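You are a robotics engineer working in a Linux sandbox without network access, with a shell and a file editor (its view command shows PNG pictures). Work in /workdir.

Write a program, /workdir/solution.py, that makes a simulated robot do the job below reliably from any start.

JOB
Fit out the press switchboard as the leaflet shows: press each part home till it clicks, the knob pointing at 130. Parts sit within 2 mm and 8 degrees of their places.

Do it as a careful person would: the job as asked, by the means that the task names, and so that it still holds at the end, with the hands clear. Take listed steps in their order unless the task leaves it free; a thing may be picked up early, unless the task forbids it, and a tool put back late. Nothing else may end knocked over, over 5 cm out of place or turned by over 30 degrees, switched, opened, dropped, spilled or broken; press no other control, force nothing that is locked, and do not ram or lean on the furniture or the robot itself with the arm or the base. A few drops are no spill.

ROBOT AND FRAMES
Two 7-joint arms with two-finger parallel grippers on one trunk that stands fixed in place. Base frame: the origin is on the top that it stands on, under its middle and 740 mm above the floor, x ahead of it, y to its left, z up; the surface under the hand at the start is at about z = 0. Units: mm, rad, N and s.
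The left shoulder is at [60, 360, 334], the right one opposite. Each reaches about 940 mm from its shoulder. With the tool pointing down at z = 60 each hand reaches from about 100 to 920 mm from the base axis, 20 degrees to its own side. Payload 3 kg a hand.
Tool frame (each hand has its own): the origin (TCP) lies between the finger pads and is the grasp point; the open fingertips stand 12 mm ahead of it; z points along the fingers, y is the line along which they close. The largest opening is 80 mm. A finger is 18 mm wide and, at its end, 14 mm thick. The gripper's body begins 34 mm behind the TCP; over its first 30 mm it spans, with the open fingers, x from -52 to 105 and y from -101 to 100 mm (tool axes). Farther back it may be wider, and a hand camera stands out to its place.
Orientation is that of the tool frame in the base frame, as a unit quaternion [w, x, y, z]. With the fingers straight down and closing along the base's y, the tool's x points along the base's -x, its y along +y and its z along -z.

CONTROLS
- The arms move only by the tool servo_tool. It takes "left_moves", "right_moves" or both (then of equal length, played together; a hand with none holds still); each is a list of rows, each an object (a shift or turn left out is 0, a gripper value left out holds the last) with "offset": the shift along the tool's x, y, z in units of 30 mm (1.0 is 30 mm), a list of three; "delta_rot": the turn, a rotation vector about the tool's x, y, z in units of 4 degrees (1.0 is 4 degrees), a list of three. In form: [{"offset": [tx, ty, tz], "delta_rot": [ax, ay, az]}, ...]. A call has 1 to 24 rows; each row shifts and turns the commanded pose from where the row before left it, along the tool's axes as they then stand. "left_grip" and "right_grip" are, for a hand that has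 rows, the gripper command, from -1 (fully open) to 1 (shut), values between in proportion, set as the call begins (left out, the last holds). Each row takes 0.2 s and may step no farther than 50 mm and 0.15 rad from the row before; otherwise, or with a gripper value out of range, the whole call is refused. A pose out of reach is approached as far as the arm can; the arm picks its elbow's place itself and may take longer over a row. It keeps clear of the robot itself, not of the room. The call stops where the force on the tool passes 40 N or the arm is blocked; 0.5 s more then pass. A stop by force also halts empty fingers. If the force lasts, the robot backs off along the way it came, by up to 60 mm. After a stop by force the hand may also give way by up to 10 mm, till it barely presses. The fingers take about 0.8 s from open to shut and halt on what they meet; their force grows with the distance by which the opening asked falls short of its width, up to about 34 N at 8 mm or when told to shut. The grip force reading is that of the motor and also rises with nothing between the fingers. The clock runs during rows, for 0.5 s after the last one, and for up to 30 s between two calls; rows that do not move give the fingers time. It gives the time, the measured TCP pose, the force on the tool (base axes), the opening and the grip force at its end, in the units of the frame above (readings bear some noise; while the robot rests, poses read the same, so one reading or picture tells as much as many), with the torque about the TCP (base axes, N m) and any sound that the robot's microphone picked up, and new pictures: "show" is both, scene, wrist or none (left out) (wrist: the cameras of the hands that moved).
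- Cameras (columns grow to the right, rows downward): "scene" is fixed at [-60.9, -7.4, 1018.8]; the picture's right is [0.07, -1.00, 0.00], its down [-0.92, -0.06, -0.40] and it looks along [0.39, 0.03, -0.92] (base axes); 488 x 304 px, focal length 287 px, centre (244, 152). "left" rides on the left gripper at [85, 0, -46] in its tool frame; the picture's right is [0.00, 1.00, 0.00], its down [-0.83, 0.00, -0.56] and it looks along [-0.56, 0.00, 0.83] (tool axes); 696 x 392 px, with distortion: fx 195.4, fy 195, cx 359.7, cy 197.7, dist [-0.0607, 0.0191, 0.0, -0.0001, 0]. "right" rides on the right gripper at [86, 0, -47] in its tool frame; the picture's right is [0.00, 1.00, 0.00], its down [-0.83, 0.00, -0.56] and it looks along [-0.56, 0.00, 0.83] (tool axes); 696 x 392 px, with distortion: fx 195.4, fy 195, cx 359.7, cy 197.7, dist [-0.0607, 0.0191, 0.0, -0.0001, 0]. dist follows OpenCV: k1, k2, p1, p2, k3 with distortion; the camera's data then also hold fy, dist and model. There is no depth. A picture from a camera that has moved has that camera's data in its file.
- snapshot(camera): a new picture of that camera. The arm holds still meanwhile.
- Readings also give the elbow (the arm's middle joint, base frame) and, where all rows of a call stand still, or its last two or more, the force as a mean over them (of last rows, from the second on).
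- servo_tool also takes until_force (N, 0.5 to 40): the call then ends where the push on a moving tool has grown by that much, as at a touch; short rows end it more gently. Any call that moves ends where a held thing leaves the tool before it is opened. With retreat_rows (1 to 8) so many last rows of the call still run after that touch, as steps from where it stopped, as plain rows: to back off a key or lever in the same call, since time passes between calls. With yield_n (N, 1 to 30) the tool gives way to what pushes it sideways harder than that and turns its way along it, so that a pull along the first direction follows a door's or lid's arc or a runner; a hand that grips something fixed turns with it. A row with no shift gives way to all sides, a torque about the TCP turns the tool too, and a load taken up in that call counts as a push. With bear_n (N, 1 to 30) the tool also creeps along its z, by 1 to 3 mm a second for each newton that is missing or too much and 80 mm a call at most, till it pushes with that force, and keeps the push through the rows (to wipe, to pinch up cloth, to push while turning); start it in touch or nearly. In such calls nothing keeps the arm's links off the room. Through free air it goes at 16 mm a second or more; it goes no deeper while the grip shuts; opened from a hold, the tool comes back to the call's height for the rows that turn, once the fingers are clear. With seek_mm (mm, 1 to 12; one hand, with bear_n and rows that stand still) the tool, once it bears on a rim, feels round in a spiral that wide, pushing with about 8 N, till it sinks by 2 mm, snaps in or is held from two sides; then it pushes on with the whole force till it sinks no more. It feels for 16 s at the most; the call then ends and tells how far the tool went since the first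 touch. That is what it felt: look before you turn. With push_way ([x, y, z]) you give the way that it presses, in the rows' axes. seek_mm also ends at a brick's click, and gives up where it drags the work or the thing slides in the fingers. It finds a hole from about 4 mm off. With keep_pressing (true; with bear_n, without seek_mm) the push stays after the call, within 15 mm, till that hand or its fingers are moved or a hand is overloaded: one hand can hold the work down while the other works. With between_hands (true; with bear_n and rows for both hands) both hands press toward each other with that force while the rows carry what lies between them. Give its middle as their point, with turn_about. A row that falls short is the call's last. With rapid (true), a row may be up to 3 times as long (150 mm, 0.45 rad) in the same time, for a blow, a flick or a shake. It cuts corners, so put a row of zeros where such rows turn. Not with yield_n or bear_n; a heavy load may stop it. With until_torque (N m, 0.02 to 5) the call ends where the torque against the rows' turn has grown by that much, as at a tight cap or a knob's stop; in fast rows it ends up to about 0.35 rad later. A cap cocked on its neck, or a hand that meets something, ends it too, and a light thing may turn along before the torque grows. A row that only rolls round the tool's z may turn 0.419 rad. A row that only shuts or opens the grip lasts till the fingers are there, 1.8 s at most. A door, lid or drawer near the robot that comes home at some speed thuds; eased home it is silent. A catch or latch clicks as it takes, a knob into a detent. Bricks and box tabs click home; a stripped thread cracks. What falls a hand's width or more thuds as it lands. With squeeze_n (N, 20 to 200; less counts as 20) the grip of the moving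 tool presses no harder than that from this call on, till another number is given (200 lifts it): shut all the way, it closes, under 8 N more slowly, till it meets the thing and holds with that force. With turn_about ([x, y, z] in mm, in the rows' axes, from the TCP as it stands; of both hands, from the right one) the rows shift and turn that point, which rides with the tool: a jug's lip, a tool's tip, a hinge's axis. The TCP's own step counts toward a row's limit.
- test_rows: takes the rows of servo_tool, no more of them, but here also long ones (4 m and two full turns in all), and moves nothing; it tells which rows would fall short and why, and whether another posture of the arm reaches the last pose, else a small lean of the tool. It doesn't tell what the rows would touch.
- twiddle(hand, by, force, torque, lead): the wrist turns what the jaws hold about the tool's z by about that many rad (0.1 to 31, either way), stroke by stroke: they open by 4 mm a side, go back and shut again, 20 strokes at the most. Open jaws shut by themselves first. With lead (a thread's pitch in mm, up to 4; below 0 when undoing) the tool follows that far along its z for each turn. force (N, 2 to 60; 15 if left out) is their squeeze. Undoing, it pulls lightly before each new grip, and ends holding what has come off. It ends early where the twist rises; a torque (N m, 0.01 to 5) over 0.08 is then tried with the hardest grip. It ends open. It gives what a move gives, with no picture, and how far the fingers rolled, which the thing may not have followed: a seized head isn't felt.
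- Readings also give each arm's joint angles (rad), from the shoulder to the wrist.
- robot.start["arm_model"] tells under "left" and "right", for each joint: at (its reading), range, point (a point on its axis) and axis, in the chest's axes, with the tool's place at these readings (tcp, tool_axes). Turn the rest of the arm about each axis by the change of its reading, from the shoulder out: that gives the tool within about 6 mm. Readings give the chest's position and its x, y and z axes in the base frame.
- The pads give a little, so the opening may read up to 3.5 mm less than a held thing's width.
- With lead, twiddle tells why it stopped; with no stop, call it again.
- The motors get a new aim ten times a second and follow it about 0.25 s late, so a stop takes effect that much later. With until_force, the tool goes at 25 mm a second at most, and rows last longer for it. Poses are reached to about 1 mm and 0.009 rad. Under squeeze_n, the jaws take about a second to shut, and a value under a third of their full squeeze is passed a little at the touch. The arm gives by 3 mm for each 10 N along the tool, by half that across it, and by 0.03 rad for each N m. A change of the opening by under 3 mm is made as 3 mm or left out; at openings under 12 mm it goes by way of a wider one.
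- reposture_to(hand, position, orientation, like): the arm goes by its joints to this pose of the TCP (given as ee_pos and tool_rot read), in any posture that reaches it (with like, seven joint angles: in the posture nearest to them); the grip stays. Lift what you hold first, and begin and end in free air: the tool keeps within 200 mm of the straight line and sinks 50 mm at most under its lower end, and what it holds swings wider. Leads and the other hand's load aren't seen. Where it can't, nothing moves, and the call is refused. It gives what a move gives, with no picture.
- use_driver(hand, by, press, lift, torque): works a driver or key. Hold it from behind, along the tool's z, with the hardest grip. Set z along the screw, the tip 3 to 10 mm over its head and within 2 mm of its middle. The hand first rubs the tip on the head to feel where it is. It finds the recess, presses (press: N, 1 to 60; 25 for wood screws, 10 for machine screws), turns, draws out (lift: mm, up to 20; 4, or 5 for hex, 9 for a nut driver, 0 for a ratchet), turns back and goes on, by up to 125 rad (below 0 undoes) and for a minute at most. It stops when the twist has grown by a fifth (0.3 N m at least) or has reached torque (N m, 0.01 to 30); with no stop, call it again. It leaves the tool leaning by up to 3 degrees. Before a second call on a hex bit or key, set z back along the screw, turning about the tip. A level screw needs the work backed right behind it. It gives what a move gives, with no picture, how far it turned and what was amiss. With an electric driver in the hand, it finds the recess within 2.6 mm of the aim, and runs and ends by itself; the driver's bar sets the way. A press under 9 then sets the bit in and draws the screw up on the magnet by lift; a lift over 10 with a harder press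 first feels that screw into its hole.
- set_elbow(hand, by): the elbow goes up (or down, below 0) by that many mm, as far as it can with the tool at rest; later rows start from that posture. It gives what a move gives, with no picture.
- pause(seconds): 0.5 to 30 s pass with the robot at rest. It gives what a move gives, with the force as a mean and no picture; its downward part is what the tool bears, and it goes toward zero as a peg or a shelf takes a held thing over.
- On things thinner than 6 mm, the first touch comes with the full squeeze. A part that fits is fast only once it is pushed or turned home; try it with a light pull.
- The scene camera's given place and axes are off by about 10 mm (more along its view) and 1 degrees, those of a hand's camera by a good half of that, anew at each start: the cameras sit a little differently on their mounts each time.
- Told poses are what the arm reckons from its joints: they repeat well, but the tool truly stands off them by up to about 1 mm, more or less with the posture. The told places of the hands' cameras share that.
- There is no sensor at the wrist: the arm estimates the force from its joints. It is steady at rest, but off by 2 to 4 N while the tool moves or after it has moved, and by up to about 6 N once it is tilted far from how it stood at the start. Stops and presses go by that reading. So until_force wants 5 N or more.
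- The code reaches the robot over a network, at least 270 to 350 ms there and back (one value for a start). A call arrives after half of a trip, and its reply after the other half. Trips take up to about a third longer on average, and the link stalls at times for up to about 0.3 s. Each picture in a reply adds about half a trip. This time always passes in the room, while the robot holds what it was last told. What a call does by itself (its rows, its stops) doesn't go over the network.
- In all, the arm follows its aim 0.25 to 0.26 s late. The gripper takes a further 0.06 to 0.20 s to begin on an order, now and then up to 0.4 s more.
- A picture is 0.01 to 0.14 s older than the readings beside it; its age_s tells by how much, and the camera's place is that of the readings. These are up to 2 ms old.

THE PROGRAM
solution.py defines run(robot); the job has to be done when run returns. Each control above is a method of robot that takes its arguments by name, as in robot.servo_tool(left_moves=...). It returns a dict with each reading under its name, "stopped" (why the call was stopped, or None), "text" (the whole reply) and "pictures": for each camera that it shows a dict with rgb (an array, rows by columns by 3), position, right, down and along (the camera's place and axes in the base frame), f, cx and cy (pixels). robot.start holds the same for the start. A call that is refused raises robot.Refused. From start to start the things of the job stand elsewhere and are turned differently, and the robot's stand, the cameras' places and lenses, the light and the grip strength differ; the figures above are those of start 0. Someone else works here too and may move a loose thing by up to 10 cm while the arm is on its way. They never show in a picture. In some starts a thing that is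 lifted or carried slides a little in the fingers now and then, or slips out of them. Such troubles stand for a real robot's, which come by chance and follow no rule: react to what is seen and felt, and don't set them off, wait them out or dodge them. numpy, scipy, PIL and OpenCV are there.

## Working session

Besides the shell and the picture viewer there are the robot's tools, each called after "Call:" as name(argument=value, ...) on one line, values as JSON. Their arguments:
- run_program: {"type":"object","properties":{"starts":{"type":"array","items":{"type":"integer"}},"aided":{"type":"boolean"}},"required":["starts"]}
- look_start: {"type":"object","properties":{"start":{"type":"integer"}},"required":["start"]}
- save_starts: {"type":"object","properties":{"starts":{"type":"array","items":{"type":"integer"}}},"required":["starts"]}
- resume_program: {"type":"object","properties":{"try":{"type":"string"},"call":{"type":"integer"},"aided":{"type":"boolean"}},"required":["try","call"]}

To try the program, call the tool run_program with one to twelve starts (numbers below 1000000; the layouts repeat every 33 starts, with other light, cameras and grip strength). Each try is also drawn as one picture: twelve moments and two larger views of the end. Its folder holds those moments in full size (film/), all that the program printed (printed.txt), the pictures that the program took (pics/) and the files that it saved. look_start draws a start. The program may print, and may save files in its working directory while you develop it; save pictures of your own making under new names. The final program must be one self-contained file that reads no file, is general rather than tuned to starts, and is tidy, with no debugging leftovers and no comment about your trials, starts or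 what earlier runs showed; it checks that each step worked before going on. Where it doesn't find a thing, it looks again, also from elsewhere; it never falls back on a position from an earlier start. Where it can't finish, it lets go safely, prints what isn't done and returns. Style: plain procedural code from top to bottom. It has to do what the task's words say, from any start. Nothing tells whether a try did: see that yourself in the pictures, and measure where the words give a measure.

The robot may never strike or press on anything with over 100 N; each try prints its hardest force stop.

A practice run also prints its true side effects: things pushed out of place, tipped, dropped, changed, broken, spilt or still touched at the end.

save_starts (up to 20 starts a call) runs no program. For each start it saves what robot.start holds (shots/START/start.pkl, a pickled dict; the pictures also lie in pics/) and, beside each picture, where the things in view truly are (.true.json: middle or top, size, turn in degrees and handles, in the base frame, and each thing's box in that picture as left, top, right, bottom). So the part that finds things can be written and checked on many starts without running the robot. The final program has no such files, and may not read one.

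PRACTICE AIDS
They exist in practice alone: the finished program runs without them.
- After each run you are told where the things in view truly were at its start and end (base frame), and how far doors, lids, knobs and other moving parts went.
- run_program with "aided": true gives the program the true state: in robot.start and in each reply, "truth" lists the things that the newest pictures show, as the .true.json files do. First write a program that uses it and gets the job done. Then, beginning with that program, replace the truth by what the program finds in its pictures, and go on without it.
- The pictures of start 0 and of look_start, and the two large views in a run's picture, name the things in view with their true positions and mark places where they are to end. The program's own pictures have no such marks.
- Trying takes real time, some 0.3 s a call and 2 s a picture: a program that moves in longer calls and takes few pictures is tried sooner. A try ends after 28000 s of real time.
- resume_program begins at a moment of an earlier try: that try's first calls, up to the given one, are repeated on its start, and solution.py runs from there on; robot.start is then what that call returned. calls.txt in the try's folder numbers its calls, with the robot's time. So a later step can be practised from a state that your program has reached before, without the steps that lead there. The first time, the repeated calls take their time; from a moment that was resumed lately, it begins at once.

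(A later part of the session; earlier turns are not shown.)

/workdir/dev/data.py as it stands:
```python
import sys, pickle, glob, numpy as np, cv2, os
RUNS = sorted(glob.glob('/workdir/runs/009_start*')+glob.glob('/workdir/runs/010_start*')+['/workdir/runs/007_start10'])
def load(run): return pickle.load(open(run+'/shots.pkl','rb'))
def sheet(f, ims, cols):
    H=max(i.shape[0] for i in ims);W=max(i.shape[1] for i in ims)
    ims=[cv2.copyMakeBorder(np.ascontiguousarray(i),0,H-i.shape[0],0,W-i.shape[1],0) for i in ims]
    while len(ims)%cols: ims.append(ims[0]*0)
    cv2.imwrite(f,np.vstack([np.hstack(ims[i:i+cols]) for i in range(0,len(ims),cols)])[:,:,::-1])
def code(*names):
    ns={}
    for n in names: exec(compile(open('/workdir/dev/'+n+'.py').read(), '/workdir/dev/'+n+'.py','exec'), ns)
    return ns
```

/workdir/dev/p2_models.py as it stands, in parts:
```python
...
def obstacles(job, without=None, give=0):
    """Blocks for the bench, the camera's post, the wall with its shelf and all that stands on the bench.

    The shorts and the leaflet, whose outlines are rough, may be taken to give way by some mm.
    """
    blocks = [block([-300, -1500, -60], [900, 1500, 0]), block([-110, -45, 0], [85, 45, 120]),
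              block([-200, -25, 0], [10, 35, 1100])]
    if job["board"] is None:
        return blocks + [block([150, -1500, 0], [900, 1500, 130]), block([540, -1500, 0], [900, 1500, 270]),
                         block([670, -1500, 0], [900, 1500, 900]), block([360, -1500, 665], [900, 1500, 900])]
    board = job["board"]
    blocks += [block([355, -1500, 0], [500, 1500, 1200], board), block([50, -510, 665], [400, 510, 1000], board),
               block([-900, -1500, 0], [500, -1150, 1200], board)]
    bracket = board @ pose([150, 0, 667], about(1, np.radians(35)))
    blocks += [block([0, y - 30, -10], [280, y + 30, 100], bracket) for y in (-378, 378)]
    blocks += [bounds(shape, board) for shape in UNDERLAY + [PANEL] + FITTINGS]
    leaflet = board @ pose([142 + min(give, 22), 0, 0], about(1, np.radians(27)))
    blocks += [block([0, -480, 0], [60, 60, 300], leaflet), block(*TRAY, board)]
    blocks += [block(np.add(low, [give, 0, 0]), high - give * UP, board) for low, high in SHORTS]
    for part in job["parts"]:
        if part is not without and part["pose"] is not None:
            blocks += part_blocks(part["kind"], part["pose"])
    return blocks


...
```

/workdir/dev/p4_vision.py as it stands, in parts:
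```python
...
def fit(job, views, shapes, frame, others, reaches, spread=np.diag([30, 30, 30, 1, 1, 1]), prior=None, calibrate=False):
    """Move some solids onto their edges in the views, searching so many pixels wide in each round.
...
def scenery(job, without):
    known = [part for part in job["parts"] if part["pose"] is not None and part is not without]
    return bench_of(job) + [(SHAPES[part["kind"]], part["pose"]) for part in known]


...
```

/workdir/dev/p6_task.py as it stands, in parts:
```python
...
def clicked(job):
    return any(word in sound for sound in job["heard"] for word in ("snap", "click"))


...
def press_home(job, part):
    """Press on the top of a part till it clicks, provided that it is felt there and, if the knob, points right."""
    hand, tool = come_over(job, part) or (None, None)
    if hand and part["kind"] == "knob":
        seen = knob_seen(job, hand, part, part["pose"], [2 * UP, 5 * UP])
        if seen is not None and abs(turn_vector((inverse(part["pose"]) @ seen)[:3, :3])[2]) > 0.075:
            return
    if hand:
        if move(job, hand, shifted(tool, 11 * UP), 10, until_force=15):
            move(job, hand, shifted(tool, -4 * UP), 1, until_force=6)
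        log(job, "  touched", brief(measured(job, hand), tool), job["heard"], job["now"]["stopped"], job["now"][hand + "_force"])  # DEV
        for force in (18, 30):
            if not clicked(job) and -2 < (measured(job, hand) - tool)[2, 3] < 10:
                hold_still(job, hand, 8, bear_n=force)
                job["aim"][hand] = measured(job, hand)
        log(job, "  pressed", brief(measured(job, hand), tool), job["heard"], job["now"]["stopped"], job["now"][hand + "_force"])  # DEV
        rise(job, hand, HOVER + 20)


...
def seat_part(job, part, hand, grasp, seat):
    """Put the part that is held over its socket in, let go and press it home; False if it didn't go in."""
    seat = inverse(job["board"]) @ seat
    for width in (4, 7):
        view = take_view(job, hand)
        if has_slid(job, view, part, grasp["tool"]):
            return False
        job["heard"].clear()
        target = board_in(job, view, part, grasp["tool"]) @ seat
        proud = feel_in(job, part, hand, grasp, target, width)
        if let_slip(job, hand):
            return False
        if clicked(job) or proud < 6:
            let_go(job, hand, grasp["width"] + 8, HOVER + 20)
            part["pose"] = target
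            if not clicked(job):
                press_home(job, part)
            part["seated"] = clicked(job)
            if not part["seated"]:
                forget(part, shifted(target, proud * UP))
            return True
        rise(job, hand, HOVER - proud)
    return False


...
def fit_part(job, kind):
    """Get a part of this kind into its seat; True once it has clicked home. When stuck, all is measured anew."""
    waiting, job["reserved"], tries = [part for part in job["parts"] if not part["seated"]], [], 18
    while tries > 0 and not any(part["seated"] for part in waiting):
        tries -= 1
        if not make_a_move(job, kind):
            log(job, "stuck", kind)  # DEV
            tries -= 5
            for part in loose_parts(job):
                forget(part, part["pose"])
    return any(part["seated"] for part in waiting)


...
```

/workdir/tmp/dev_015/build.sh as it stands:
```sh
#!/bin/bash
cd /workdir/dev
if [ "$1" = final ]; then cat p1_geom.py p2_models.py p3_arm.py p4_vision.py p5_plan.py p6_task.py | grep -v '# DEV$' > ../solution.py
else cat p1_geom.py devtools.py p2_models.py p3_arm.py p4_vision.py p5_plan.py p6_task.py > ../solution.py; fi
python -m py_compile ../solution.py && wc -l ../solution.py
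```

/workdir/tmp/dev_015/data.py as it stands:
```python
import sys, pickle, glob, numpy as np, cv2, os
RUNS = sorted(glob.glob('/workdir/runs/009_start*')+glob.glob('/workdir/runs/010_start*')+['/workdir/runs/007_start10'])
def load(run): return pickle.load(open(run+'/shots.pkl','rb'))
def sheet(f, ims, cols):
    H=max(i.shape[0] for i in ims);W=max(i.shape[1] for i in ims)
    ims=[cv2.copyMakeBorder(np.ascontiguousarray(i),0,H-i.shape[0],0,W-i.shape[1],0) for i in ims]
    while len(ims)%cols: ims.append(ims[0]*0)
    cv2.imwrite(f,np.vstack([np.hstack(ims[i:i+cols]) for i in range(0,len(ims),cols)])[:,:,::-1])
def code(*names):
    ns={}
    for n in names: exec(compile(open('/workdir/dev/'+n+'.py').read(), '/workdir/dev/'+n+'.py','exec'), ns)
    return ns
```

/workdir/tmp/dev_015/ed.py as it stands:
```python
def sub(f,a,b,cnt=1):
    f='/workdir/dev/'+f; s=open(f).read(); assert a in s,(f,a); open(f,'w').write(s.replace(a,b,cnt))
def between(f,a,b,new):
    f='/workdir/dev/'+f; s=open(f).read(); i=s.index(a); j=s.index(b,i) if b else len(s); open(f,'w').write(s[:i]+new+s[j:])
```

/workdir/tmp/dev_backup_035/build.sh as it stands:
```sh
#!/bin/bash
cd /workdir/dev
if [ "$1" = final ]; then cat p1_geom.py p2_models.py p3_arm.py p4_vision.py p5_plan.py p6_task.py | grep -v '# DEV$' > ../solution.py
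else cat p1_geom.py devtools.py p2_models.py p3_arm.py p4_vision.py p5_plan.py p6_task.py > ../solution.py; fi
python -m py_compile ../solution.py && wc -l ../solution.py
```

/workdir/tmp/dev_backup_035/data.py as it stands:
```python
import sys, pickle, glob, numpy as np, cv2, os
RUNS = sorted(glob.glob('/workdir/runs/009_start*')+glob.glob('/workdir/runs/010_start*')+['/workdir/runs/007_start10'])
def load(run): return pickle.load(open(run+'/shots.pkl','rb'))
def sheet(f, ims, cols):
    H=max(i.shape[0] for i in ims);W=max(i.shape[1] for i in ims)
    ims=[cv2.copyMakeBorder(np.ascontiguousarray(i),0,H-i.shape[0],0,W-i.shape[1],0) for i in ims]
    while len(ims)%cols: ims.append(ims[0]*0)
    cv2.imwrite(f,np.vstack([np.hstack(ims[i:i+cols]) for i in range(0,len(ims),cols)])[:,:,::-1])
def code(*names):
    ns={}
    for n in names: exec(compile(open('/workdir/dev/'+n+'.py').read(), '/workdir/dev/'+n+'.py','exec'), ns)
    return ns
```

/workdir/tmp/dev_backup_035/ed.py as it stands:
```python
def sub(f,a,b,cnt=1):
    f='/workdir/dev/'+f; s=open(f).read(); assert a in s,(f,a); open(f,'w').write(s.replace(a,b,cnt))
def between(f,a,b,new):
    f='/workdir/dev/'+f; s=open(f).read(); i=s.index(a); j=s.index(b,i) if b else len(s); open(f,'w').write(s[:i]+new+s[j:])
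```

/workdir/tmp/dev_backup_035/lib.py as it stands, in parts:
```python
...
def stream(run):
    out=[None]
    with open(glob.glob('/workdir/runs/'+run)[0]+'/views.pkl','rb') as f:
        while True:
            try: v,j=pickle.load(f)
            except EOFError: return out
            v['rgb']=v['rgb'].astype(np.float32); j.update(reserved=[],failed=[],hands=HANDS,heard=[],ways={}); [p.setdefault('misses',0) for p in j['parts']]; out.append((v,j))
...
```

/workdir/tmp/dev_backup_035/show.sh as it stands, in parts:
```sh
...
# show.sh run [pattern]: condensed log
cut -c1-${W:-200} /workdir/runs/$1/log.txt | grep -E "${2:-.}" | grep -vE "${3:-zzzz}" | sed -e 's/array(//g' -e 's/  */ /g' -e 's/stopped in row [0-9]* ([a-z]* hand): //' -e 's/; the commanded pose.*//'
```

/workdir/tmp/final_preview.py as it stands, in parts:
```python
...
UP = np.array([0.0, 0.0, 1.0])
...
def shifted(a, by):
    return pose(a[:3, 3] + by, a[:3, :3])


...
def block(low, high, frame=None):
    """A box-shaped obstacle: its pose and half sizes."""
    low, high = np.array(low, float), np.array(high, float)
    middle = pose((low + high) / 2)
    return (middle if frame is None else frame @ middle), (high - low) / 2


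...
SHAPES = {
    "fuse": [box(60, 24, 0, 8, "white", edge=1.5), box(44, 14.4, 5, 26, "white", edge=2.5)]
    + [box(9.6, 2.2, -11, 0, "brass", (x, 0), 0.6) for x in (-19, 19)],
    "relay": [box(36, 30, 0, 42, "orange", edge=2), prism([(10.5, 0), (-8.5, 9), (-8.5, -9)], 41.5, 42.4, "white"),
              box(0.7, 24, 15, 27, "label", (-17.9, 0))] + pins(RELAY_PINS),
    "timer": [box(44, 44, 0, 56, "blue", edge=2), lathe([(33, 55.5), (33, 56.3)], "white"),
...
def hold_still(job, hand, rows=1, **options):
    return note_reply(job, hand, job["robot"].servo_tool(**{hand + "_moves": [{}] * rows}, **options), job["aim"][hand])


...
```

Call:
resume_program(try="031_start47", call=293, aided=true)

```text
start 47: the program ran to its end; ended at 683 s after 47 calls; force stops 2, the hardest at 40 N; side effects: plug timer is still touched; picture: runs/037_start47/film.png
truly, at the start (base frame, mm): fuse carrier middle [212.0, 230.0, 12.0], turned -180.0 degrees; fuse carrier middle [384.0, 251.0, 24.0], turned 80.0 degrees; heater relay middle [239.0, 364.0, 27.0], turned -163.0 degrees; press timer middle [467.0, 322.0, 34.0], turned 85.0 degrees; red pilot lamp middle [231.0, -203.0, 23.0], turned 112.0 degrees; green pilot lamp middle [147.0, 5.0, 11.0], turned -94.0 degrees; heat knob middle [239.0, -276.0, 22.0], turned 14.0 degrees; terminal cover middle [354.0, -141.0, 23.0], turned -144.0 degrees; switchboard leaflet middle [619.0, -145.0, 133.0], turned -89.0 degrees; blue work shorts middle [626.0, 419.0, 33.0], its own corners (two of the hem, then the upper outer ends) [[574.0, 428.0, 1.0], [579.0, 311.0, 1.0], [687.0, 297.0, 3.0], [714.0, 446.0, 3.0]], the middle of its top edge [642.0, 341.0, 1.0], 18% lying open; press switchboard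 middle [365.0, 80.0, 41.0], turned -90.0 degrees; electrical parts board middle [365.0, 80.0, 13.0], turned -90.0 degrees
truly, at the end (base frame, mm): fuse carrier middle [406.0, 192.0, 78.0], turned 90.0 degrees; fuse carrier middle [405.0, 142.0, 74.0], turned 90.0 degrees; heater relay middle [410.0, 70.0, 82.0], turned -90.0 degrees; press timer middle [410.0, -12.0, 89.0], turned -90.0 degrees; red pilot lamp middle [231.0, -203.0, 23.0], turned 112.0 degrees; green pilot lamp middle [147.0, 5.0, 11.0], turned -94.0 degrees; heat knob middle [239.0, -276.0, 22.0], turned 14.0 degrees; terminal cover middle [354.0, -141.0, 23.0], turned -144.0 degrees; press switchboard middle [365.0, 80.0, 41.0], turned -90.0 degrees; electrical parts board middle [365.0, 80.0, 13.0], turned -90.0 degrees; switchboard leaflet middle [619.0, -145.0, 133.0], turned -89.0 degrees
touch [0. 0. 0.] [0. 0. 0.] F [-1.2, 0.9, 0.7] [] [([409.0, -13.0, 90.0], 2), ([365.0, 80.0, 13.0], 0)] stopped in row 13 (left hand): the force on the tool changed
yield2 18 [ 2.1  1.  -2.1] [ 0.5  0.  -0.4] F [-3.2, 1.9, 17.5] ['snap'] [([410.0, -12.0, 89.0], 0), ([365.0, 80.0, 13.0], 0)] 
yield2 30 [ 2.   1.5 -2. ] [ 0.1  0.3 -0.3] F [-1.8, -1.0, 29.1] ['snap'] [([410.0, -12.0, 89.0], 0), ([365.0, 80.0, 13.0], 0)] 
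plain 18 [ 0.1 -0.7 -2.3] [ 0.   0.1 -0.3] F [-4.7, 2.8, 19.1] ['snap'] [([410.0, -12.0, 89.0], 0), ([365.0, 80.0, 13.0], 0)] 
plain 30 [ 0.2 -0.8 -2.3] [ 0.  -0.  -0.2] F [-7.4, 6.1, 29.5] ['snap'] [([410.0, -12.0, 89.0], 0), ([365.0, 80.0, 13.0], 0)] 
yield4 18 [ 0.6  0.  -2.2] [ 0.   0.  -0.1] F [-3.7, 3.3, 18.9] ['snap'] [([410.0, -12.0, 89.0], 0), ([365.0, 80.0, 13.0], 0)] 
yield4 30 [ 0.6 -0.1 -2.2] [ 0.   0.  -0.1] F [-3.3, 1.9, 29.8] ['snap'] [([410.0, -12.0, 89.0], 0), ([365.0, 80.0, 13.0], 0)] 
tilt.2 18 [ 0.3 -0.3 -2.3] [ 0.   0.  -0.1] F [-2.9, 2.3, 17.5] ['snap'] [([410.0, -12.0, 89.0], 0), ([365.0, 80.0, 13.0], 0)] 
tilt.2 30 [ 0.3 -0.4 -2.3] [-0.1 -0.1 -0.1] F [-3.6, 3.9, 31.4] ['snap'] [([410.0, -12.0, 89.0], 0), ([365.0, 80.0, 13.0], 0)] 
tilt.4 18 [ 0.7 -0.6 -2.3] [-0.3 -0.2 -0.1] F [0.4, -2.4, 18.3] ['snap'] [([410.0, -12.0, 89.0], 0), ([365.0, 80.0, 13.0], 0)] 
tilt.4 30 [ 0.6 -0.6 -2.4] [-0.3 -0.5 -0.1] F [2.3, -1.2, 31.6] ['snap'] [([410.0, -12.0, 89.0], 0), ([365.0, 80.0, 13.0], 0)]
```

```bash
cd /workdir; ls runs/031_start47 runs/037_start47; grep "pushed\|pressed\|touched\|heard\|40 N" runs/031_start47/log.txt | sed 's/the commanded pose.*//; s/stopped in row//' | cut -c1-170 | head -16; ls runs/031_start47/pics | tail -4; python - <<'E'
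import glob,json
for f in sorted(glob.glob('/workdir/runs/031_start47/pics/*.true.json'))[-3:]:
    print(f, str(json.load(open(f)))[:600])
E
```

```text
runs/031_start47:
calls.txt
film
film.png
log.txt
pics
printed.txt
solution.py
views.pkl

runs/037_start47:
calls.txt
film
film.png
log.txt
pics
printed.txt
solution.py
[337|41|v46]   pushed [0.4 0.7 2.2] [-1.7 -0.1  0. ] []  10 (left hand): it sank and bears again, or is held from two sides; 
[361|42|v46]   touched [0.1 0.4 1. ] [ 0.1 -0.1 -0. ] []  15 (right hand): the force on the tool changed by as much as was asked; 
[363|42|v46]     heard snap press_home seat_part
[363|42|v46]   pressed [ 0.2  0.7 -0.8] [ 0.1 -0.1 -0. ] ['snap'] None [-3.9, -4.7, 17.0]
[490|51|v52]     heard snap feel_in seat_part
[490|51|v52]   pushed [2.  0.6 0.5] [-1.6  1.  -1.6] ['snap']  10 (left hand): it sank and bears again, or is held from two sides; 
[538|55|v54]   pushed [-0.9 -0.8  4.1] [ 1.5 -0.7 -0.4] []  10 (left hand): it sank and bears again, or is held from two sides; 
[552|55|v54]   touched [0.6 0.3 4.3] [0.1 0.2 0.1] []  11 (left hand): the force on the tool changed by as much as was asked; 
[554|55|v54]     heard snap press_home seat_part
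[554|55|v54]   pressed [ 1.6  1.1 -0.3] [0.4 0.1 0.1] ['snap'] None [-4.2, 7.4, 19.0]
[604|59|v56]   pushed [ 1.8 -1.5  3.6] [ 1.6  2.1 -0. ] []  10 (left hand): it sank and bears again, or is held from two sides; 
[619|59|v56]   touched [-0.4 -0.7  3.9] [ 0.1 -0.  -0. ] []  10 (left hand): the force on the tool changed by as much as was asked; 
[624|59|v56]   pressed [-0.5 -0.4  1.1] [ 0.4  0.2 -0. ] [] None [-8.8, 8.9, 30.3]
[759|75|v69]   pushed [ 1.5 -1.6  2.9] [ 1.5  0.5 -0.3] []  10 (left hand): it sank and bears again, or is held from two sides; 
[771|76|v69]   touched [0.2 0.2 4.2] [ 0.2 -0.1 -0.2] []  11 (left hand): the force on the tool changed by as much as was asked; 
[774|76|v69]     heard snap press_home seat_part
572_left.json
572_left.png
584_left.json
584_left.png
```

```bash
cd /workdir; export OMP_NUM_THREADS=1; cat > tmp/c47.py <<'E'
import sys; sys.path.insert(0,'dev')
from lib import *
S = stream('031_start47')
for k in range(54, len(S)):
    v, job = S[k]
    out=[]
    for part in job['parts'][:2]:
        if np.linalg.norm(v['told'][:3,3]-part['pose'][:3,3])>170: continue
        r=[fit(job,[v],SHAPES['fuse'],shifted(part['pose'],dz*UP),scenery(job,part),(2,2),np.diag([.3,.3,.3,.002,.002,.002])) for dz in (0,4)]
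        out.append('y%.0f: at 0 %.0f / at +4 %.0f'%(part['pose'][1,3],r[0][2],r[1][2]))
    if out: print(k,out)
E
python tmp/c47.py
```

```text
61 ['y142: at 0 0 / at +4 0']
```

```bash
cd /workdir; export OMP_NUM_THREADS=1; sed -i 's/>170/>260/' tmp/c47.py; python tmp/c47.py | head -20
```

```text
54 ['y142: at 0 7 / at +4 -18', 'y192: at 0 4 / at +4 -10']
55 ['y142: at 0 0 / at +4 0', 'y192: at 0 -3 / at +4 -5']
58 ['y142: at 0 30 / at +4 -26', 'y192: at 0 0 / at +4 0']
60 ['y142: at 0 0 / at +4 0', 'y192: at 0 0 / at +4 0']
61 ['y142: at 0 0 / at +4 0', 'y192: at 0 0 / at +4 0']
62 ['y142: at 0 21 / at +4 -15']
63 ['y142: at 0 5 / at +4 -16']
64 ['y142: at 0 4 / at +4 -13']
65 ['y142: at 0 -5 / at +4 -15']
66 ['y142: at 0 0 / at +4 0', 'y192: at 0 0 / at +4 0']
68 ['y142: at 0 14 / at +4 -2']
69 ['y142: at 0 8 / at +4 -6', 'y192: at 0 25 / at +4 -31']
75 ['y142: at 0 2 / at +4 -37', 'y192: at 0 -21 / at +4 -36']
77 ['y142: at 0 -20 / at +4 -47', 'y192: at 0 -27 / at +4 -44']
79 ['y142: at 0 49 / at +4 -15', 'y192: at 0 31 / at +4 -36']
80 ['y142: at 0 26 / at +4 3', 'y192: at 0 5 / at +4 10']
81 ['y142: at 0 -1 / at +4 -4', 'y192: at 0 8 / at +4 -41']
82 ['y142: at 0 0 / at +4 0']
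83 ['y142: at 0 0 / at +4 -12']
```

```bash
cd /workdir; grep -H -A9 "pushed .* 6\.2\]" runs/03[0-6]_*/log.txt | sed 's/the commanded pose.*//; s/runs.//; s/log.txt//; s/stopped in row//; s/np.float64//g' | cut -c1-190 | head -14
```

```text
030_start45/:[911|77|v68]   pushed [-3.4 -1.5  6.2] [-0.5  0.3 -1.2] []  10 (right hand): it sank and bears again, or is held from two sides; 
030_start45/-[912|77|v69]   in hand 0.23 -17 SLID
030_start45/-[912|80|v69] replan right w32 cost 3.0 b45>b24 az-14 lay [-200.   40.    0.] [-0. -0. -1.] THEN right w32 cost 1.7 b12>b12 az-0
030_start45/-[912|80|v69]   carry True [[262.0, 92.0, 137.0], [213.0, 109.0, 137.0], [163.0, 121.0, 107.0]]
030_start45/-[926|80|v69]   laid [-0.5 -0.1  4.8] [-0.1  0.1  0.2]  6 (right hand): the force on the tool changed by as much as was asked; 
030_start45/-[951|82|v73] measured knob right 0.45 (array([-199.5,   40.9,   10.5]), array([-0.,  0., -1.]), [160, 48, 48, 47, -22, -25, -34, -36])
030_start45/-[951|84|v73] plans knob ['right w32 cost 1.6 b12>b12 az-13']
030_start45/-[957|84|v74]   still knob 0.40 30 [0.2 0.1 0. ] [-0.  -0.   0.1]
030_start45/-[964|84|v74]   at pick [ 0.3 -0.2  0.2] [ 0.1 -0.   0.1] None [-0.2, 0.2, -0.5]
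030_start45/-[966|84|v74]   gripped 30.4 32.0 [0.3, -0.5, -0.4]
```

```bash
cd /workdir; cat > /tmp/e1.py <<'E'
from ed import *
sub('p2_models.py', '''    blocks = [block([-300, -1500, -60], [900, 1500, 0]), block([-110, -45, 0], [85, 45, 120]),
              block([-200, -25, 0], [10, 35, 1100])]
    if job["board"] is None:
        return blocks + [block([150, -1500, 0], [900, 1500, 130]), block([540, -1500, 0], [900, 1500, 270]),
                         block([670, -1500, 0], [900, 1500, 900]), block([360, -1500, 665], [900, 1500, 900])]
    board = job["board"]
''', '''    board = job["board"]
    blocks = [block([-900, -1500, -60], [900, 1500, 0], board), block([-110, -45, 0], [85, 45, 120]),
              block([-200, -25, 0], [10, 35, 1100])]
    if board is None:
        return blocks + [block([150, -1500, 0], [900, 1500, 130]), block([540, -1500, 0], [900, 1500, 270]),
                         block([670, -1500, 0], [900, 1500, 900]), block([360, -1500, 665], [900, 1500, 900])]
''')
sub('p6_task.py', 'hold_still(job, hand, 8, bear_n=force)', 'hold_still(job, hand, 8, bear_n=force, yield_n=3)')
sub('p6_task.py', 'if clicked(job) or proud < 6:', 'if clicked(job) or proud < (4.5 if part["kind"] == "knob" else 7.5):')
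sub('p6_task.py', 'if not part["seated"]], [], 18', 'if not part["seated"]], [], 24')
E
cd dev; PYTHONPATH=. python /tmp/e1.py; cd ..; dev/build.sh; grep -n "def standing" -A4 dev/p5_plan.py; export OMP_NUM_THREADS=1; python - <<'E'
import sys,glob; sys.path.insert(0,'dev')
import pickle, numpy as np
from scipy.spatial.transform import Rotation
for f in sorted(glob.glob('runs/036_*/views.pkl')):
    with open(f,'rb') as g:
        for k in range(20): v,j=pickle.load(g)
    print(f[9:16], j['board'][:3,3].round(1), (1000*Rotation.from_matrix(j['board'][:3,:3]).as_rotvec()).round(1), j['shift']['left'].round(1))
E
```

```text
2182 ../solution.py
167:def standing(blocks, ground=MAT_TOP):
168-    """The blocks that rise above some ground."""
169-    return [(frame, half) for frame, half in blocks if frame[2, 3] + np.abs(frame[2, :3]) @ half > ground + 5]
170-
171-
start67 [365.3 -19.6   1. ] [0.6 2.6 0.1] [0.3 0.6 0.9]
start68 [ 365.8 -470.     0.8] [-0.3 -0.3  1.1] [0.8 1.  1.5]
start69 [3.646e+02 8.010e+01 3.000e-01] [ 1.7  1.7 -2.4] [ 0.1 -0.8  0.3]
start70 [365.  -19.4   0.8] [0.3 1.1 0.7] [-0.   1.1  0.6]
start71 [ 315.  -419.2    0.9] [0.5 0.6 0.7] [-0.3  2.2  0.5]
start72 [364.6  79.5   1.1] [-0.2  1.3  0.5] [-0.6 -1.8  1. ]
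start73 [ 366.2 -369.8    0.5] [ 2.   0.5 -1.5] [ 2.2 -0.2  0.6]
start74 [ 316.2 -370.7    1.4] [ 1.2 -1.4 -2.5] [ 2.5 -1.8  0.3]
start75 [364.2  79.4   0. ] [-1.3  2.8  4.2] [ 0.4 -0.5 -0.1]
start77 [364.8  79.4   1. ] [-1.2  3.4 -0.6] [1.3 0.2 1.1]
start78 [365.4  80.8   0.4] [1.4 1.4 0.6] [0.8 0.6 0.3]
start79 [365.7 -19.8   0.7] [ 0.8  1.  -1.5] [0.8 0.4 0.7]
```

```bash
cd /workdir; cat > /tmp/e1.py <<'E'
from ed import *
sub('p2_models.py', '''    blocks = [block([-900, -1500, -60], [900, 1500, 0], board), block([-110, -45, 0], [85, 45, 120]),
              block([-200, -25, 0], [10, 35, 1100])]
''', '''    blocks = [block([-300, -1500, -60], [900, 1500, 0 if board is None else board[2, 3]]),
              block([-110, -45, 0], [85, 45, 120]), block([-200, -25, 0], [10, 35, 1100])]
''')
E
cd dev; PYTHONPATH=. python /tmp/e1.py; cd ..; dev/build.sh
```

```text
2182 ../solution.py
```

Call:
run_program(starts=[80,81,82,83,84,87,88,89,90,91,92,93], aided=true)

```text
start 80: the program ran to its end; ended at 1159 s after 557 calls; force stops 0; side effects: none; picture: runs/038_start80/film.png
truly, at the start (base frame, mm): fuse carrier middle [212.0, 230.0, 12.0], turned -180.0 degrees; fuse carrier middle [384.0, 251.0, 24.0], turned 80.0 degrees; heater relay middle [239.0, 364.0, 27.0], turned -163.0 degrees; press timer middle [467.0, 322.0, 34.0], turned 85.0 degrees; red pilot lamp middle [231.0, -203.0, 23.0], turned 112.0 degrees; green pilot lamp middle [147.0, 5.0, 11.0], turned -94.0 degrees; heat knob middle [239.0, -276.0, 22.0], turned 14.0 degrees; terminal cover middle [354.0, -141.0, 23.0], turned -144.0 degrees; switchboard leaflet middle [619.0, -145.0, 133.0], turned -89.0 degrees; blue work shorts middle [626.0, 419.0, 33.0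], its own corners (two of the hem, then the upper outer ends) [[574.0, 428.0, 1.0], [579.0, 311.0, 1.0], [687.0, 297.0, 3.0], [714.0, 446.0, 3.0]], the middle of its top edge [642.0, 341.0, 1.0], 18% lying open; press switchboard middle [365.0, 80.0, 41.0], turned -90.0 degrees; electrical parts board middle [365.0, 80.0, 13.0], turned -90.0 degrees
truly, at the end (base frame, mm): fuse carrier middle [405.0, 192.0, 74.0], turned 90.0 degrees; fuse carrier middle [405.0, 142.0, 74.0], turned 90.0 degrees; heater relay middle [410.0, 70.0, 82.0], turned -90.0 degrees; press timer middle [410.0, -12.0, 89.0], turned -90.0 degrees; red pilot lamp middle [317.0, 192.0, 70.0], turned -137.0 degrees; green pilot lamp middle [317.0, 142.0, 70.0], turned 27.0 degrees; heat knob middle [313.0, 70.0, 65.0], turned -87.0 degrees; terminal cover middle [313.0, -12.0, 63.0], turned -90.0 degrees
All parts have clicked home.

start 81: the program ran to its end; ended at 1077 s after 571 calls; force stops 1, the hardest at 40 N; side effects: none; picture: runs/038_start81/film.png
truly, at the start (base frame, mm): fuse carrier middle [417.0, -105.0, 24.0], turned -146.0 degrees; fuse carrier middle [403.0, 1.0, 24.0], turned 2.0 degrees; heater relay middle [291.0, -41.0, 27.0], turned 67.0 degrees; press timer middle [156.0, -256.0, 30.0], turned 173.0 degrees; red pilot lamp middle [232.0, -740.0, 23.0], turned 174.0 degrees; green pilot lamp middle [116.0, -569.0, 11.0], turned -45.0 degrees; heat knob middle [203.0, -591.0, 22.0], turned 75.0 degrees; terminal cover middle [398.0, -615.0, 23.0], turned -90.0 degrees; blue work shorts middle [576.0, -31.0, 33.0], its own corners (two of the hem, then the upper outer ends) [[524.0, -22.0, 1.0], [529.0, -139.0, 1.0], [637.0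, -153.0, 3.0], [664.0, -4.0, 3.0]], the middle of its top edge [592.0, -109.0, 1.0], 18% lying open
truly, at the end (base frame, mm): fuse carrier middle [356.0, -258.0, 74.0], turned 90.0 degrees; fuse carrier middle [355.0, -308.0, 74.0], turned 90.0 degrees; heater relay middle [360.0, -380.0, 82.0], turned -90.0 degrees; press timer middle [360.0, -462.0, 89.0], turned -90.0 degrees; red pilot lamp middle [267.0, -258.0, 70.0], turned 97.0 degrees; green pilot lamp middle [267.0, -308.0, 70.0], turned -148.0 degrees; heat knob middle [263.0, -380.0, 65.0], turned -91.0 degrees; terminal cover middle [263.0, -462.0, 63.0], turned -90.0 degrees; wooden stacking cup middle [260.0, 640.0, 17.0], turned -90.0 degrees
All parts have clicked home.

start 82: the program ran to its end; ended at 972 s after 491 calls; force stops 0; side effects: none; picture: runs/038_start82/film.png
truly, at the start (base frame, mm): fuse carrier middle [231.0, -159.0, 24.0], turned 112.0 degrees; fuse carrier middle [412.0, -75.0, 24.0], turned -160.0 degrees; heater relay middle [209.0, -254.0, 23.0], turned -180.0 degrees; press timer middle [469.0, -240.0, 34.0], turned -33.0 degrees; red pilot lamp middle [240.0, -671.0, 23.0], turned -134.0 degrees; green pilot lamp middle [313.0, -736.0, 23.0], turned -65.0 degrees; heat knob middle [204.0, -788.0, 15.0], turned 90.0 degrees; terminal cover middle [466.0, -662.0, 23.0], turned -19.0 degrees; press switchboard middle [365.0, -420.0, 41.0], turned -90.0 degrees; electrical parts board middle [365.0, -420.0, 13.0], turned -90.0 degrees; blue work shorts middle [626.0, -80.0, 33.0], its own corners (two of the hem, then the upper outer ends) [[574.0, -72.0, 1.0], [579.0, -189.0, 1.0], [687.0, -203.0, 3.0], [714.0, -54.0, 3.0]],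 the middle of its top edge [642.0, -158.0, 1.0], 18% lying open; switchboard leaflet middle [625.0, -660.0, 133.0], turned -92.0 degrees
truly, at the end (base frame, mm): fuse carrier middle [406.0, -358.0, 74.0], turned 90.0 degrees; fuse carrier middle [406.0, -308.0, 74.0], turned 90.0 degrees; heater relay middle [410.0, -430.0, 82.0], turned -90.0 degrees; press timer middle [411.0, -512.0, 89.0], turned -90.0 degrees; red pilot lamp middle [317.0, -308.0, 70.0], turned 115.0 degrees; green pilot lamp middle [317.0, -358.0, 70.0], turned 54.0 degrees; heat knob middle [313.0, -430.0, 65.0], turned -90.0 degrees; terminal cover middle [313.0, -512.0, 63.0], turned -89.0 degrees; wooden stacking cup middle [310.0, 590.0, 17.0], turned -90.0 degrees
All parts have clicked home.

start 83: the program ran to its end; ended at 1046 s after 510 calls; force stops 1, the hardest at 40 N; side effects: none; picture: runs/038_start83/film.png
truly, at the start (base frame, mm): fuse carrier middle [253.0, 285.0, 24.0], turned -102.0 degrees; fuse carrier middle [354.0, 226.0, 24.0], turned -2.0 degrees; heater relay middle [528.0, 144.0, 21.0], turned 0.0 degrees; press timer middle [349.0, 348.0, 34.0], turned 97.0 degrees; red pilot lamp middle [196.0, -247.0, 11.0], turned 171.0 degrees; green pilot lamp middle [310.0, -325.0, 23.0], turned -78.0 degrees; heat knob middle [262.0, -420.0, 10.0], turned 17.0 degrees; terminal cover middle [439.0, -247.0, 23.0], turned -63.0 degrees; switchboard leaflet middle [610.0, -220.0, 133.0], turned -90.0 degrees; press switchboard middle [365.0, -20.0, 41.0], turned -90.0 degrees; electrical parts board middle [365.0, -20.0, 13.0], turned -90.0 degrees; blue work shorts middle [626.0, 319.0, 33.0], its own corners (two of the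 hem, then the upper outer ends) [[574.0, 328.0, 1.0], [579.0, 211.0, 1.0], [687.0, 197.0, 3.0], [714.0, 346.0, 3.0]], the middle of its top edge [642.0, 241.0, 1.0], 18% lying open
truly, at the end (base frame, mm): fuse carrier middle [405.0, 92.0, 74.0], turned 90.0 degrees; fuse carrier middle [406.0, 42.0, 75.0], turned 90.0 degrees; heater relay middle [410.0, -30.0, 82.0], turned -90.0 degrees; press timer middle [410.0, -112.0, 89.0], turned -90.0 degrees; red pilot lamp middle [317.0, 92.0, 70.0], turned 34.0 degrees; green pilot lamp middle [317.0, 42.0, 70.0], turned 85.0 degrees; heat knob middle [313.0, -30.0, 65.0], turned -92.0 degrees; terminal cover middle [313.0, -112.0, 63.0], turned -90.0 degrees
All parts have clicked home.

start 84: the program ran to its end; ended at 2274 s after 1170 calls; force stops 1, the hardest at 40 N; side effects: none; picture: runs/038_start84/film.png
truly, at the start (base frame, mm): fuse carrier middle [356.0, 269.0, 24.0], turned -53.0 degrees; fuse carrier middle [209.0, 66.0, 19.0], turned -125.0 degrees; heater relay middle [234.0, 170.0, 27.0], turned 165.0 degrees; press timer middle [313.0, 410.0, 34.0], turned 134.0 degrees; red pilot lamp middle [302.0, -342.0, 11.0], turned -151.0 degrees; green pilot lamp middle [307.0, -257.0, 23.0], turned 144.0 degrees; heat knob middle [253.0, -288.0, 22.0], turned -161.0 degrees; terminal cover middle [456.0, -98.0, 23.0], turned 159.0 degrees; switchboard leaflet middle [619.0, -120.0, 133.0], turned -91.0 degrees; press switchboard middle [365.0, 80.0, 41.0], turned -90.0 degrees; electrical parts board middle [365.0, 80.0, 13.0], turned -90.0 degrees; blue work shorts middle [626.0, 419.0, 33.0], its own corners (two of the hem, then the upper outer ends) [[574.0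, 428.0, 1.0], [579.0, 311.0, 1.0], [687.0, 297.0, 3.0], [714.0, 446.0, 3.0]], the middle of its top edge [642.0, 341.0, 1.0], 18% lying open
truly, at the end (base frame, mm): fuse carrier middle [405.0, 142.0, 74.0], turned 90.0 degrees; fuse carrier middle [14.0, 191.0, 12.0], turned -31.0 degrees; heater relay middle [234.0, 170.0, 27.0], turned 165.0 degrees; press timer middle [313.0, 410.0, 34.0], turned 109.0 degrees; red pilot lamp middle [302.0, -342.0, 11.0], turned -151.0 degrees; green pilot lamp middle [307.0, -257.0, 23.0], turned 144.0 degrees; heat knob middle [253.0, -288.0, 22.0], turned -161.0 degrees; terminal cover middle [456.0, -98.0, 23.0], turned 160.0 degrees
Not done: fuse, relay, timer, red lamp, green lamp, knob, cover

start 87: the program ran to its end; ended at 1337 s after 687 calls; force stops 1, the hardest at 40 N; side effects: none; picture: runs/038_start87/film.png
truly, at the start (base frame, mm): fuse carrier middle [244.0, -83.0, 24.0], turned -145.0 degrees; fuse carrier middle [471.0, -41.0, 24.0], turned -179.0 degrees; heater relay middle [208.0, -151.0, 23.0], turned 180.0 degrees; press timer middle [346.0, -27.0, 34.0], turned 121.0 degrees; red pilot lamp middle [230.0, -778.0, 15.0], turned 66.0 degrees; green pilot lamp middle [264.0, -578.0, 23.0], turned 11.0 degrees; heat knob middle [184.0, -717.0, 10.0], turned -84.0 degrees; terminal cover middle [335.0, -602.0, 23.0], turned -53.0 degrees; switchboard leaflet middle [620.0, -582.0, 133.0], turned -93.0 degrees; blue work shorts middle [626.0, -30.0, 33.0], its own corners (two of the hem, then the upper outer ends) [[574.0, -22.0, 1.0], [579.0, -139.0, 1.0], [687.0, -153.0, 3.0], [714.0, -4.0, 3.0]], the middle of its top edge [642.0, -108.0, 1.0], 18%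 lying open; press switchboard middle [365.0, -370.0, 41.0], turned -90.0 degrees; electrical parts board middle [365.0, -370.0, 13.0], turned -90.0 degrees
truly, at the end (base frame, mm): fuse carrier middle [406.0, -258.0, 74.0], turned -90.0 degrees; fuse carrier middle [406.0, -308.0, 74.0], turned 90.0 degrees; heater relay middle [411.0, -380.0, 82.0], turned -90.0 degrees; press timer middle [411.0, -462.0, 89.0], turned -90.0 degrees; red pilot lamp middle [318.0, -258.0, 70.0], turned -34.0 degrees; green pilot lamp middle [318.0, -308.0, 70.0], turned 78.0 degrees; heat knob middle [314.0, -380.0, 65.0], turned -90.0 degrees; terminal cover middle [314.0, -462.0, 63.0], turned -90.0 degrees; wooden stacking cup middle [310.0, 640.0, 17.0], turned -90.0 degrees
All parts have clicked home.

start 88: the program ran to its end; ended at 1200 s after 582 calls; force stops 1, the hardest at 40 N; side effects: none; picture: runs/038_start88/film.png
truly, at the start (base frame, mm): fuse carrier middle [459.0, 28.0, 12.0], turned 81.0 degrees; fuse carrier middle [272.0, -33.0, 24.0], turned -48.0 degrees; heater relay middle [450.0, -115.0, 27.0], turned -140.0 degrees; press timer middle [224.0, -347.0, 34.0], turned 177.0 degrees; red pilot lamp middle [204.0, -558.0, 16.0], turned 175.0 degrees; green pilot lamp middle [198.0, -620.0, 11.0], turned 158.0 degrees; heat knob middle [205.0, -715.0, 16.0], turned 84.0 degrees; terminal cover middle [430.0, -645.0, 23.0], turned -126.0 degrees; blue work shorts middle [626.0, -30.0, 33.0], its own corners (two of the hem, then the upper outer ends) [[574.0, -22.0, 1.0], [579.0, -139.0, 1.0], [687.0, -153.0, 3.0], [714.0, -4.0, 3.0]], the middle of its top edge [642.0, -108.0, 1.0], 18% lying open; press switchboard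 middle [365.0, -370.0, 41.0], turned -90.0 degrees
truly, at the end (base frame, mm): fuse carrier middle [406.0, -258.0, 74.0], turned 90.0 degrees; fuse carrier middle [406.0, -308.0, 74.0], turned 90.0 degrees; heater relay middle [410.0, -380.0, 82.0], turned -90.0 degrees; press timer middle [410.0, -462.0, 89.0], turned -90.0 degrees; red pilot lamp middle [317.0, -258.0, 70.0], turned 87.0 degrees; green pilot lamp middle [317.0, -308.0, 70.0], turned -21.0 degrees; heat knob middle [313.0, -380.0, 65.0], turned -89.0 degrees; terminal cover middle [313.0, -462.0, 63.0], turned -90.0 degrees; wooden stacking cup middle [310.0, 640.0, 17.0], turned -90.0 degrees
All parts have clicked home.

start 89: the program ran to its end; ended at 1242 s after 614 calls; force stops 0; side effects: none; picture: runs/038_start89/film.png
truly, at the start (base frame, mm): fuse carrier middle [273.0, -120.0, 24.0], turned -150.0 degrees; fuse carrier middle [418.0, -269.0, 24.0], turned 176.0 degrees; heater relay middle [200.0, -169.0, 27.0], turned 116.0 degrees; press timer middle [190.0, -304.0, 34.0], turned 161.0 degrees; red pilot lamp middle [249.0, -772.0, 23.0], turned 75.0 degrees; green pilot lamp middle [156.0, -674.0, 11.0], turned 13.0 degrees; heat knob middle [186.0, -810.0, 22.0], turned 87.0 degrees; terminal cover middle [400.0, -672.0, 23.0], turned 9.0 degrees; blue work shorts middle [576.0, -131.0, 33.0], its own corners (two of the hem, then the upper outer ends) [[524.0, -122.0, 1.0], [529.0, -239.0, 1.0], [637.0, -253.0, 3.0], [664.0, -104.0, 3.0]], the middle of its top edge [592.0, -209.0, 1.0], 18% lying open; green tray middle [330.0, 192.0, 20.0], turned -90.0 degrees
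truly, at the end (base frame, mm): fuse carrier middle [355.0, -408.0, 74.0], turned 90.0 degrees; fuse carrier middle [355.0, -358.0, 74.0], turned 90.0 degrees; heater relay middle [360.0, -480.0, 82.0], turned -90.0 degrees; press timer middle [360.0, -562.0, 89.0], turned -90.0 degrees; red pilot lamp middle [267.0, -358.0, 70.0], turned 68.0 degrees; green pilot lamp middle [267.0, -408.0, 70.0], turned 122.0 degrees; heat knob middle [263.0, -480.0, 65.0], turned -90.0 degrees; terminal cover middle [263.0, -562.0, 63.0], turned -90.0 degrees; pressed foil bowl middle [254.0, 791.0, 17.0], turned -90.0 degrees; wooden stacking cup middle [260.0, 540.0, 17.0], turned -90.0 degrees
All parts have clicked home.

start 90: the program ran to its end; ended at 1264 s after 624 calls; force stops 0; side effects: none; picture: runs/038_start90/film.png
truly, at the start (base frame, mm): fuse carrier middle [186.0, 126.0, 19.0], turned -149.0 degrees; fuse carrier middle [472.0, 308.0, 24.0], turned 4.0 degrees; heater relay middle [329.0, 343.0, 27.0], turned 70.0 degrees; press timer middle [400.0, 383.0, 28.0], turned 90.0 degrees; red pilot lamp middle [267.0, -207.0, 23.0], turned 132.0 degrees; heat knob middle [240.0, -263.0, 22.0], turned 14.0 degrees; terminal cover middle [386.0, -202.0, 23.0], turned 14.0 degrees; switchboard leaflet middle [618.0, -225.0, 133.0], turned -92.0 degrees; blue work shorts middle [626.0, 319.0, 33.0], its own corners (two of the hem, then the upper outer ends) [[574.0, 328.0, 1.0], [579.0, 211.0, 1.0], [687.0, 197.0, 3.0], [714.0, 346.0, 3.0]], the middle of its top edge [642.0, 241.0, 1.0], 18% lying open; press switchboard middle [365.0, -20.0, 41.0], turned -90.0 degrees; electrical parts board middle [365.0, -20.0, 13.0],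 turned -90.0 degrees
truly, at the end (base frame, mm): fuse carrier middle [405.0, 42.0, 74.0], turned -90.0 degrees; fuse carrier middle [405.0, 92.0, 74.0], turned -90.0 degrees; heater relay middle [410.0, -30.0, 82.0], turned -90.0 degrees; press timer middle [410.0, -112.0, 89.0], turned -90.0 degrees; red pilot lamp middle [317.0, 92.0, 70.0], turned 104.0 degrees; green pilot lamp middle [317.0, 42.0, 70.0], turned -161.0 degrees; heat knob middle [313.0, -30.0, 65.0], turned -90.0 degrees; terminal cover middle [313.0, -112.0, 63.0], turned 90.0 degrees
All parts have clicked home.

start 91: the program ran to its end; ended at 1202 s after 591 calls; force stops 0; side effects: none; picture: runs/038_start91/film.png
truly, at the start (base frame, mm): fuse carrier middle [361.0, 171.0, 24.0], turned 14.0 degrees; fuse carrier middle [183.0, 89.0, 12.0], turned 170.0 degrees; heater relay middle [377.0, 284.0, 27.0], turned -132.0 degrees; press timer middle [212.0, 257.0, 31.0], turned 180.0 degrees; red pilot lamp middle [264.0, -229.0, 23.0], turned -120.0 degrees; green pilot lamp middle [212.0, -325.0, 11.0], turned -11.0 degrees; heat knob middle [276.0, -325.0, 22.0], turned -72.0 degrees; terminal cover middle [357.0, -285.0, 23.0], turned -39.0 degrees; switchboard leaflet middle [630.0, -231.0, 133.0], turned -89.0 degrees; blue work shorts middle [626.0, 319.0, 33.0], its own corners (two of the hem, then the upper outer ends) [[574.0, 328.0, 1.0], [579.0, 211.0, 1.0], [687.0, 197.0, 3.0], [714.0, 346.0, 3.0]], the middle of its top edge [642.0, 241.0, 1.0], 18% lying open; press switchboard middle [365.0, -20.0, 41.0], turned -90.0 degrees; electrical parts board middle [365.0, -20.0, 13.0], turned -90.0 degrees
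truly, at the end (base frame, mm): fuse carrier middle [406.0, 92.0, 74.0], turned 90.0 degrees; fuse carrier middle [406.0, 42.0, 74.0], turned -90.0 degrees; heater relay middle [410.0, -30.0, 82.0], turned -90.0 degrees; press timer middle [410.0, -112.0, 89.0], turned -90.0 degrees; red pilot lamp middle [317.0, 92.0, 70.0], turned -170.0 degrees; green pilot lamp middle [317.0, 42.0, 70.0], turned 108.0 degrees; heat knob middle [313.0, -30.0, 65.0], turned -90.0 degrees; terminal cover middle [313.0, -112.0, 63.0], turned -89.0 degrees
All parts have clicked home.

start 92: the program ran to its end; ended at 1123 s after 540 calls; force stops 0; side effects: none; picture: runs/038_start92/film.png
truly, at the start (base frame, mm): fuse carrier middle [449.0, 256.0, 24.0], turned -90.0 degrees; fuse carrier middle [292.0, 436.0, 24.0], turned 60.0 degrees; heater relay middle [385.0, 377.0, 27.0], turned 110.0 degrees; press timer middle [219.0, 180.0, 33.0], turned -180.0 degrees; red pilot lamp middle [240.0, -261.0, 23.0], turned -162.0 degrees; green pilot lamp middle [199.0, -107.0, 15.0], turned -157.0 degrees; heat knob middle [204.0, -206.0, 10.0], turned -75.0 degrees; terminal cover middle [370.0, -126.0, 23.0], turned -30.0 degrees; switchboard leaflet middle [623.0, -128.0, 133.0], turned -92.0 degrees; blue work shorts middle [626.0, 419.0, 33.0], its own corners (two of the hem, then the upper outer ends) [[574.0, 428.0, 1.0], [579.0, 311.0, 1.0], [687.0, 297.0, 3.0], [714.0, 446.0, 3.0]], the middle of its top edge [642.0, 341.0, 1.0], 18% lying open; press switchboard middle [365.0, 80.0, 41.0], turned -90.0 degrees; electrical parts board middle [365.0, 80.0, 13.0], turned -90.0 degrees
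truly, at the end (base frame, mm): fuse carrier middle [405.0, 192.0, 74.0], turned 90.0 degrees; fuse carrier middle [405.0, 142.0, 74.0], turned 90.0 degrees; heater relay middle [410.0, 70.0, 82.0], turned -90.0 degrees; press timer middle [410.0, -12.0, 89.0], turned -90.0 degrees; red pilot lamp middle [317.0, 192.0, 70.0], turned -149.0 degrees; green pilot lamp middle [317.0, 142.0, 70.0], turned 25.0 degrees; heat knob middle [313.0, 70.0, 65.0], turned -90.0 degrees; terminal cover middle [313.0, -12.0, 63.0], turned -91.0 degrees
All parts have clicked home.

start 93: the program ran to its end; ended at 1180 s after 557 calls; force stops 0; side effects: none; picture: runs/038_start93/film.png
truly, at the start (base frame, mm): fuse carrier middle [462.0, 349.0, 24.0], turned 161.0 degrees; fuse carrier middle [244.0, 231.0, 24.0], turned -97.0 degrees; heater relay middle [432.0, 237.0, 27.0], turned 158.0 degrees; press timer middle [203.0, 154.0, 29.0], turned -180.0 degrees; red pilot lamp middle [233.0, -192.0, 23.0], turned -151.0 degrees; green pilot lamp middle [212.0, -339.0, 11.0], turned -8.0 degrees; heat knob middle [285.0, -390.0, 22.0], turned -25.0 degrees; terminal cover middle [362.0, -208.0, 23.0], turned -10.0 degrees; switchboard leaflet middle [625.0, -214.0, 133.0], turned -89.0 degrees; blue work shorts middle [626.0, 320.0, 33.0], its own corners (two of the hem, then the upper outer ends) [[573.0, 328.0, 1.0], [578.0, 211.0, 1.0], [687.0, 197.0, 3.0], [714.0, 346.0, 3.0]], the middle of its top edge [642.0, 242.0, 1.0], 18% lying open
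truly, at the end (base frame, mm): fuse carrier middle [405.0, 42.0, 74.0], turned 90.0 degrees; fuse carrier middle [406.0, 92.0, 74.0], turned 90.0 degrees; heater relay middle [410.0, -30.0, 82.0], turned -90.0 degrees; press timer middle [410.0, -112.0, 89.0], turned -90.0 degrees; red pilot lamp middle [317.0, 92.0, 70.0], turned 174.0 degrees; green pilot lamp middle [317.0, 42.0, 70.0], turned -6.0 degrees; heat knob middle [313.0, -30.0, 65.0], turned -89.0 degrees; terminal cover middle [313.0, -112.0, 63.0], turned -90.0 degrees
All parts have clicked home.
```

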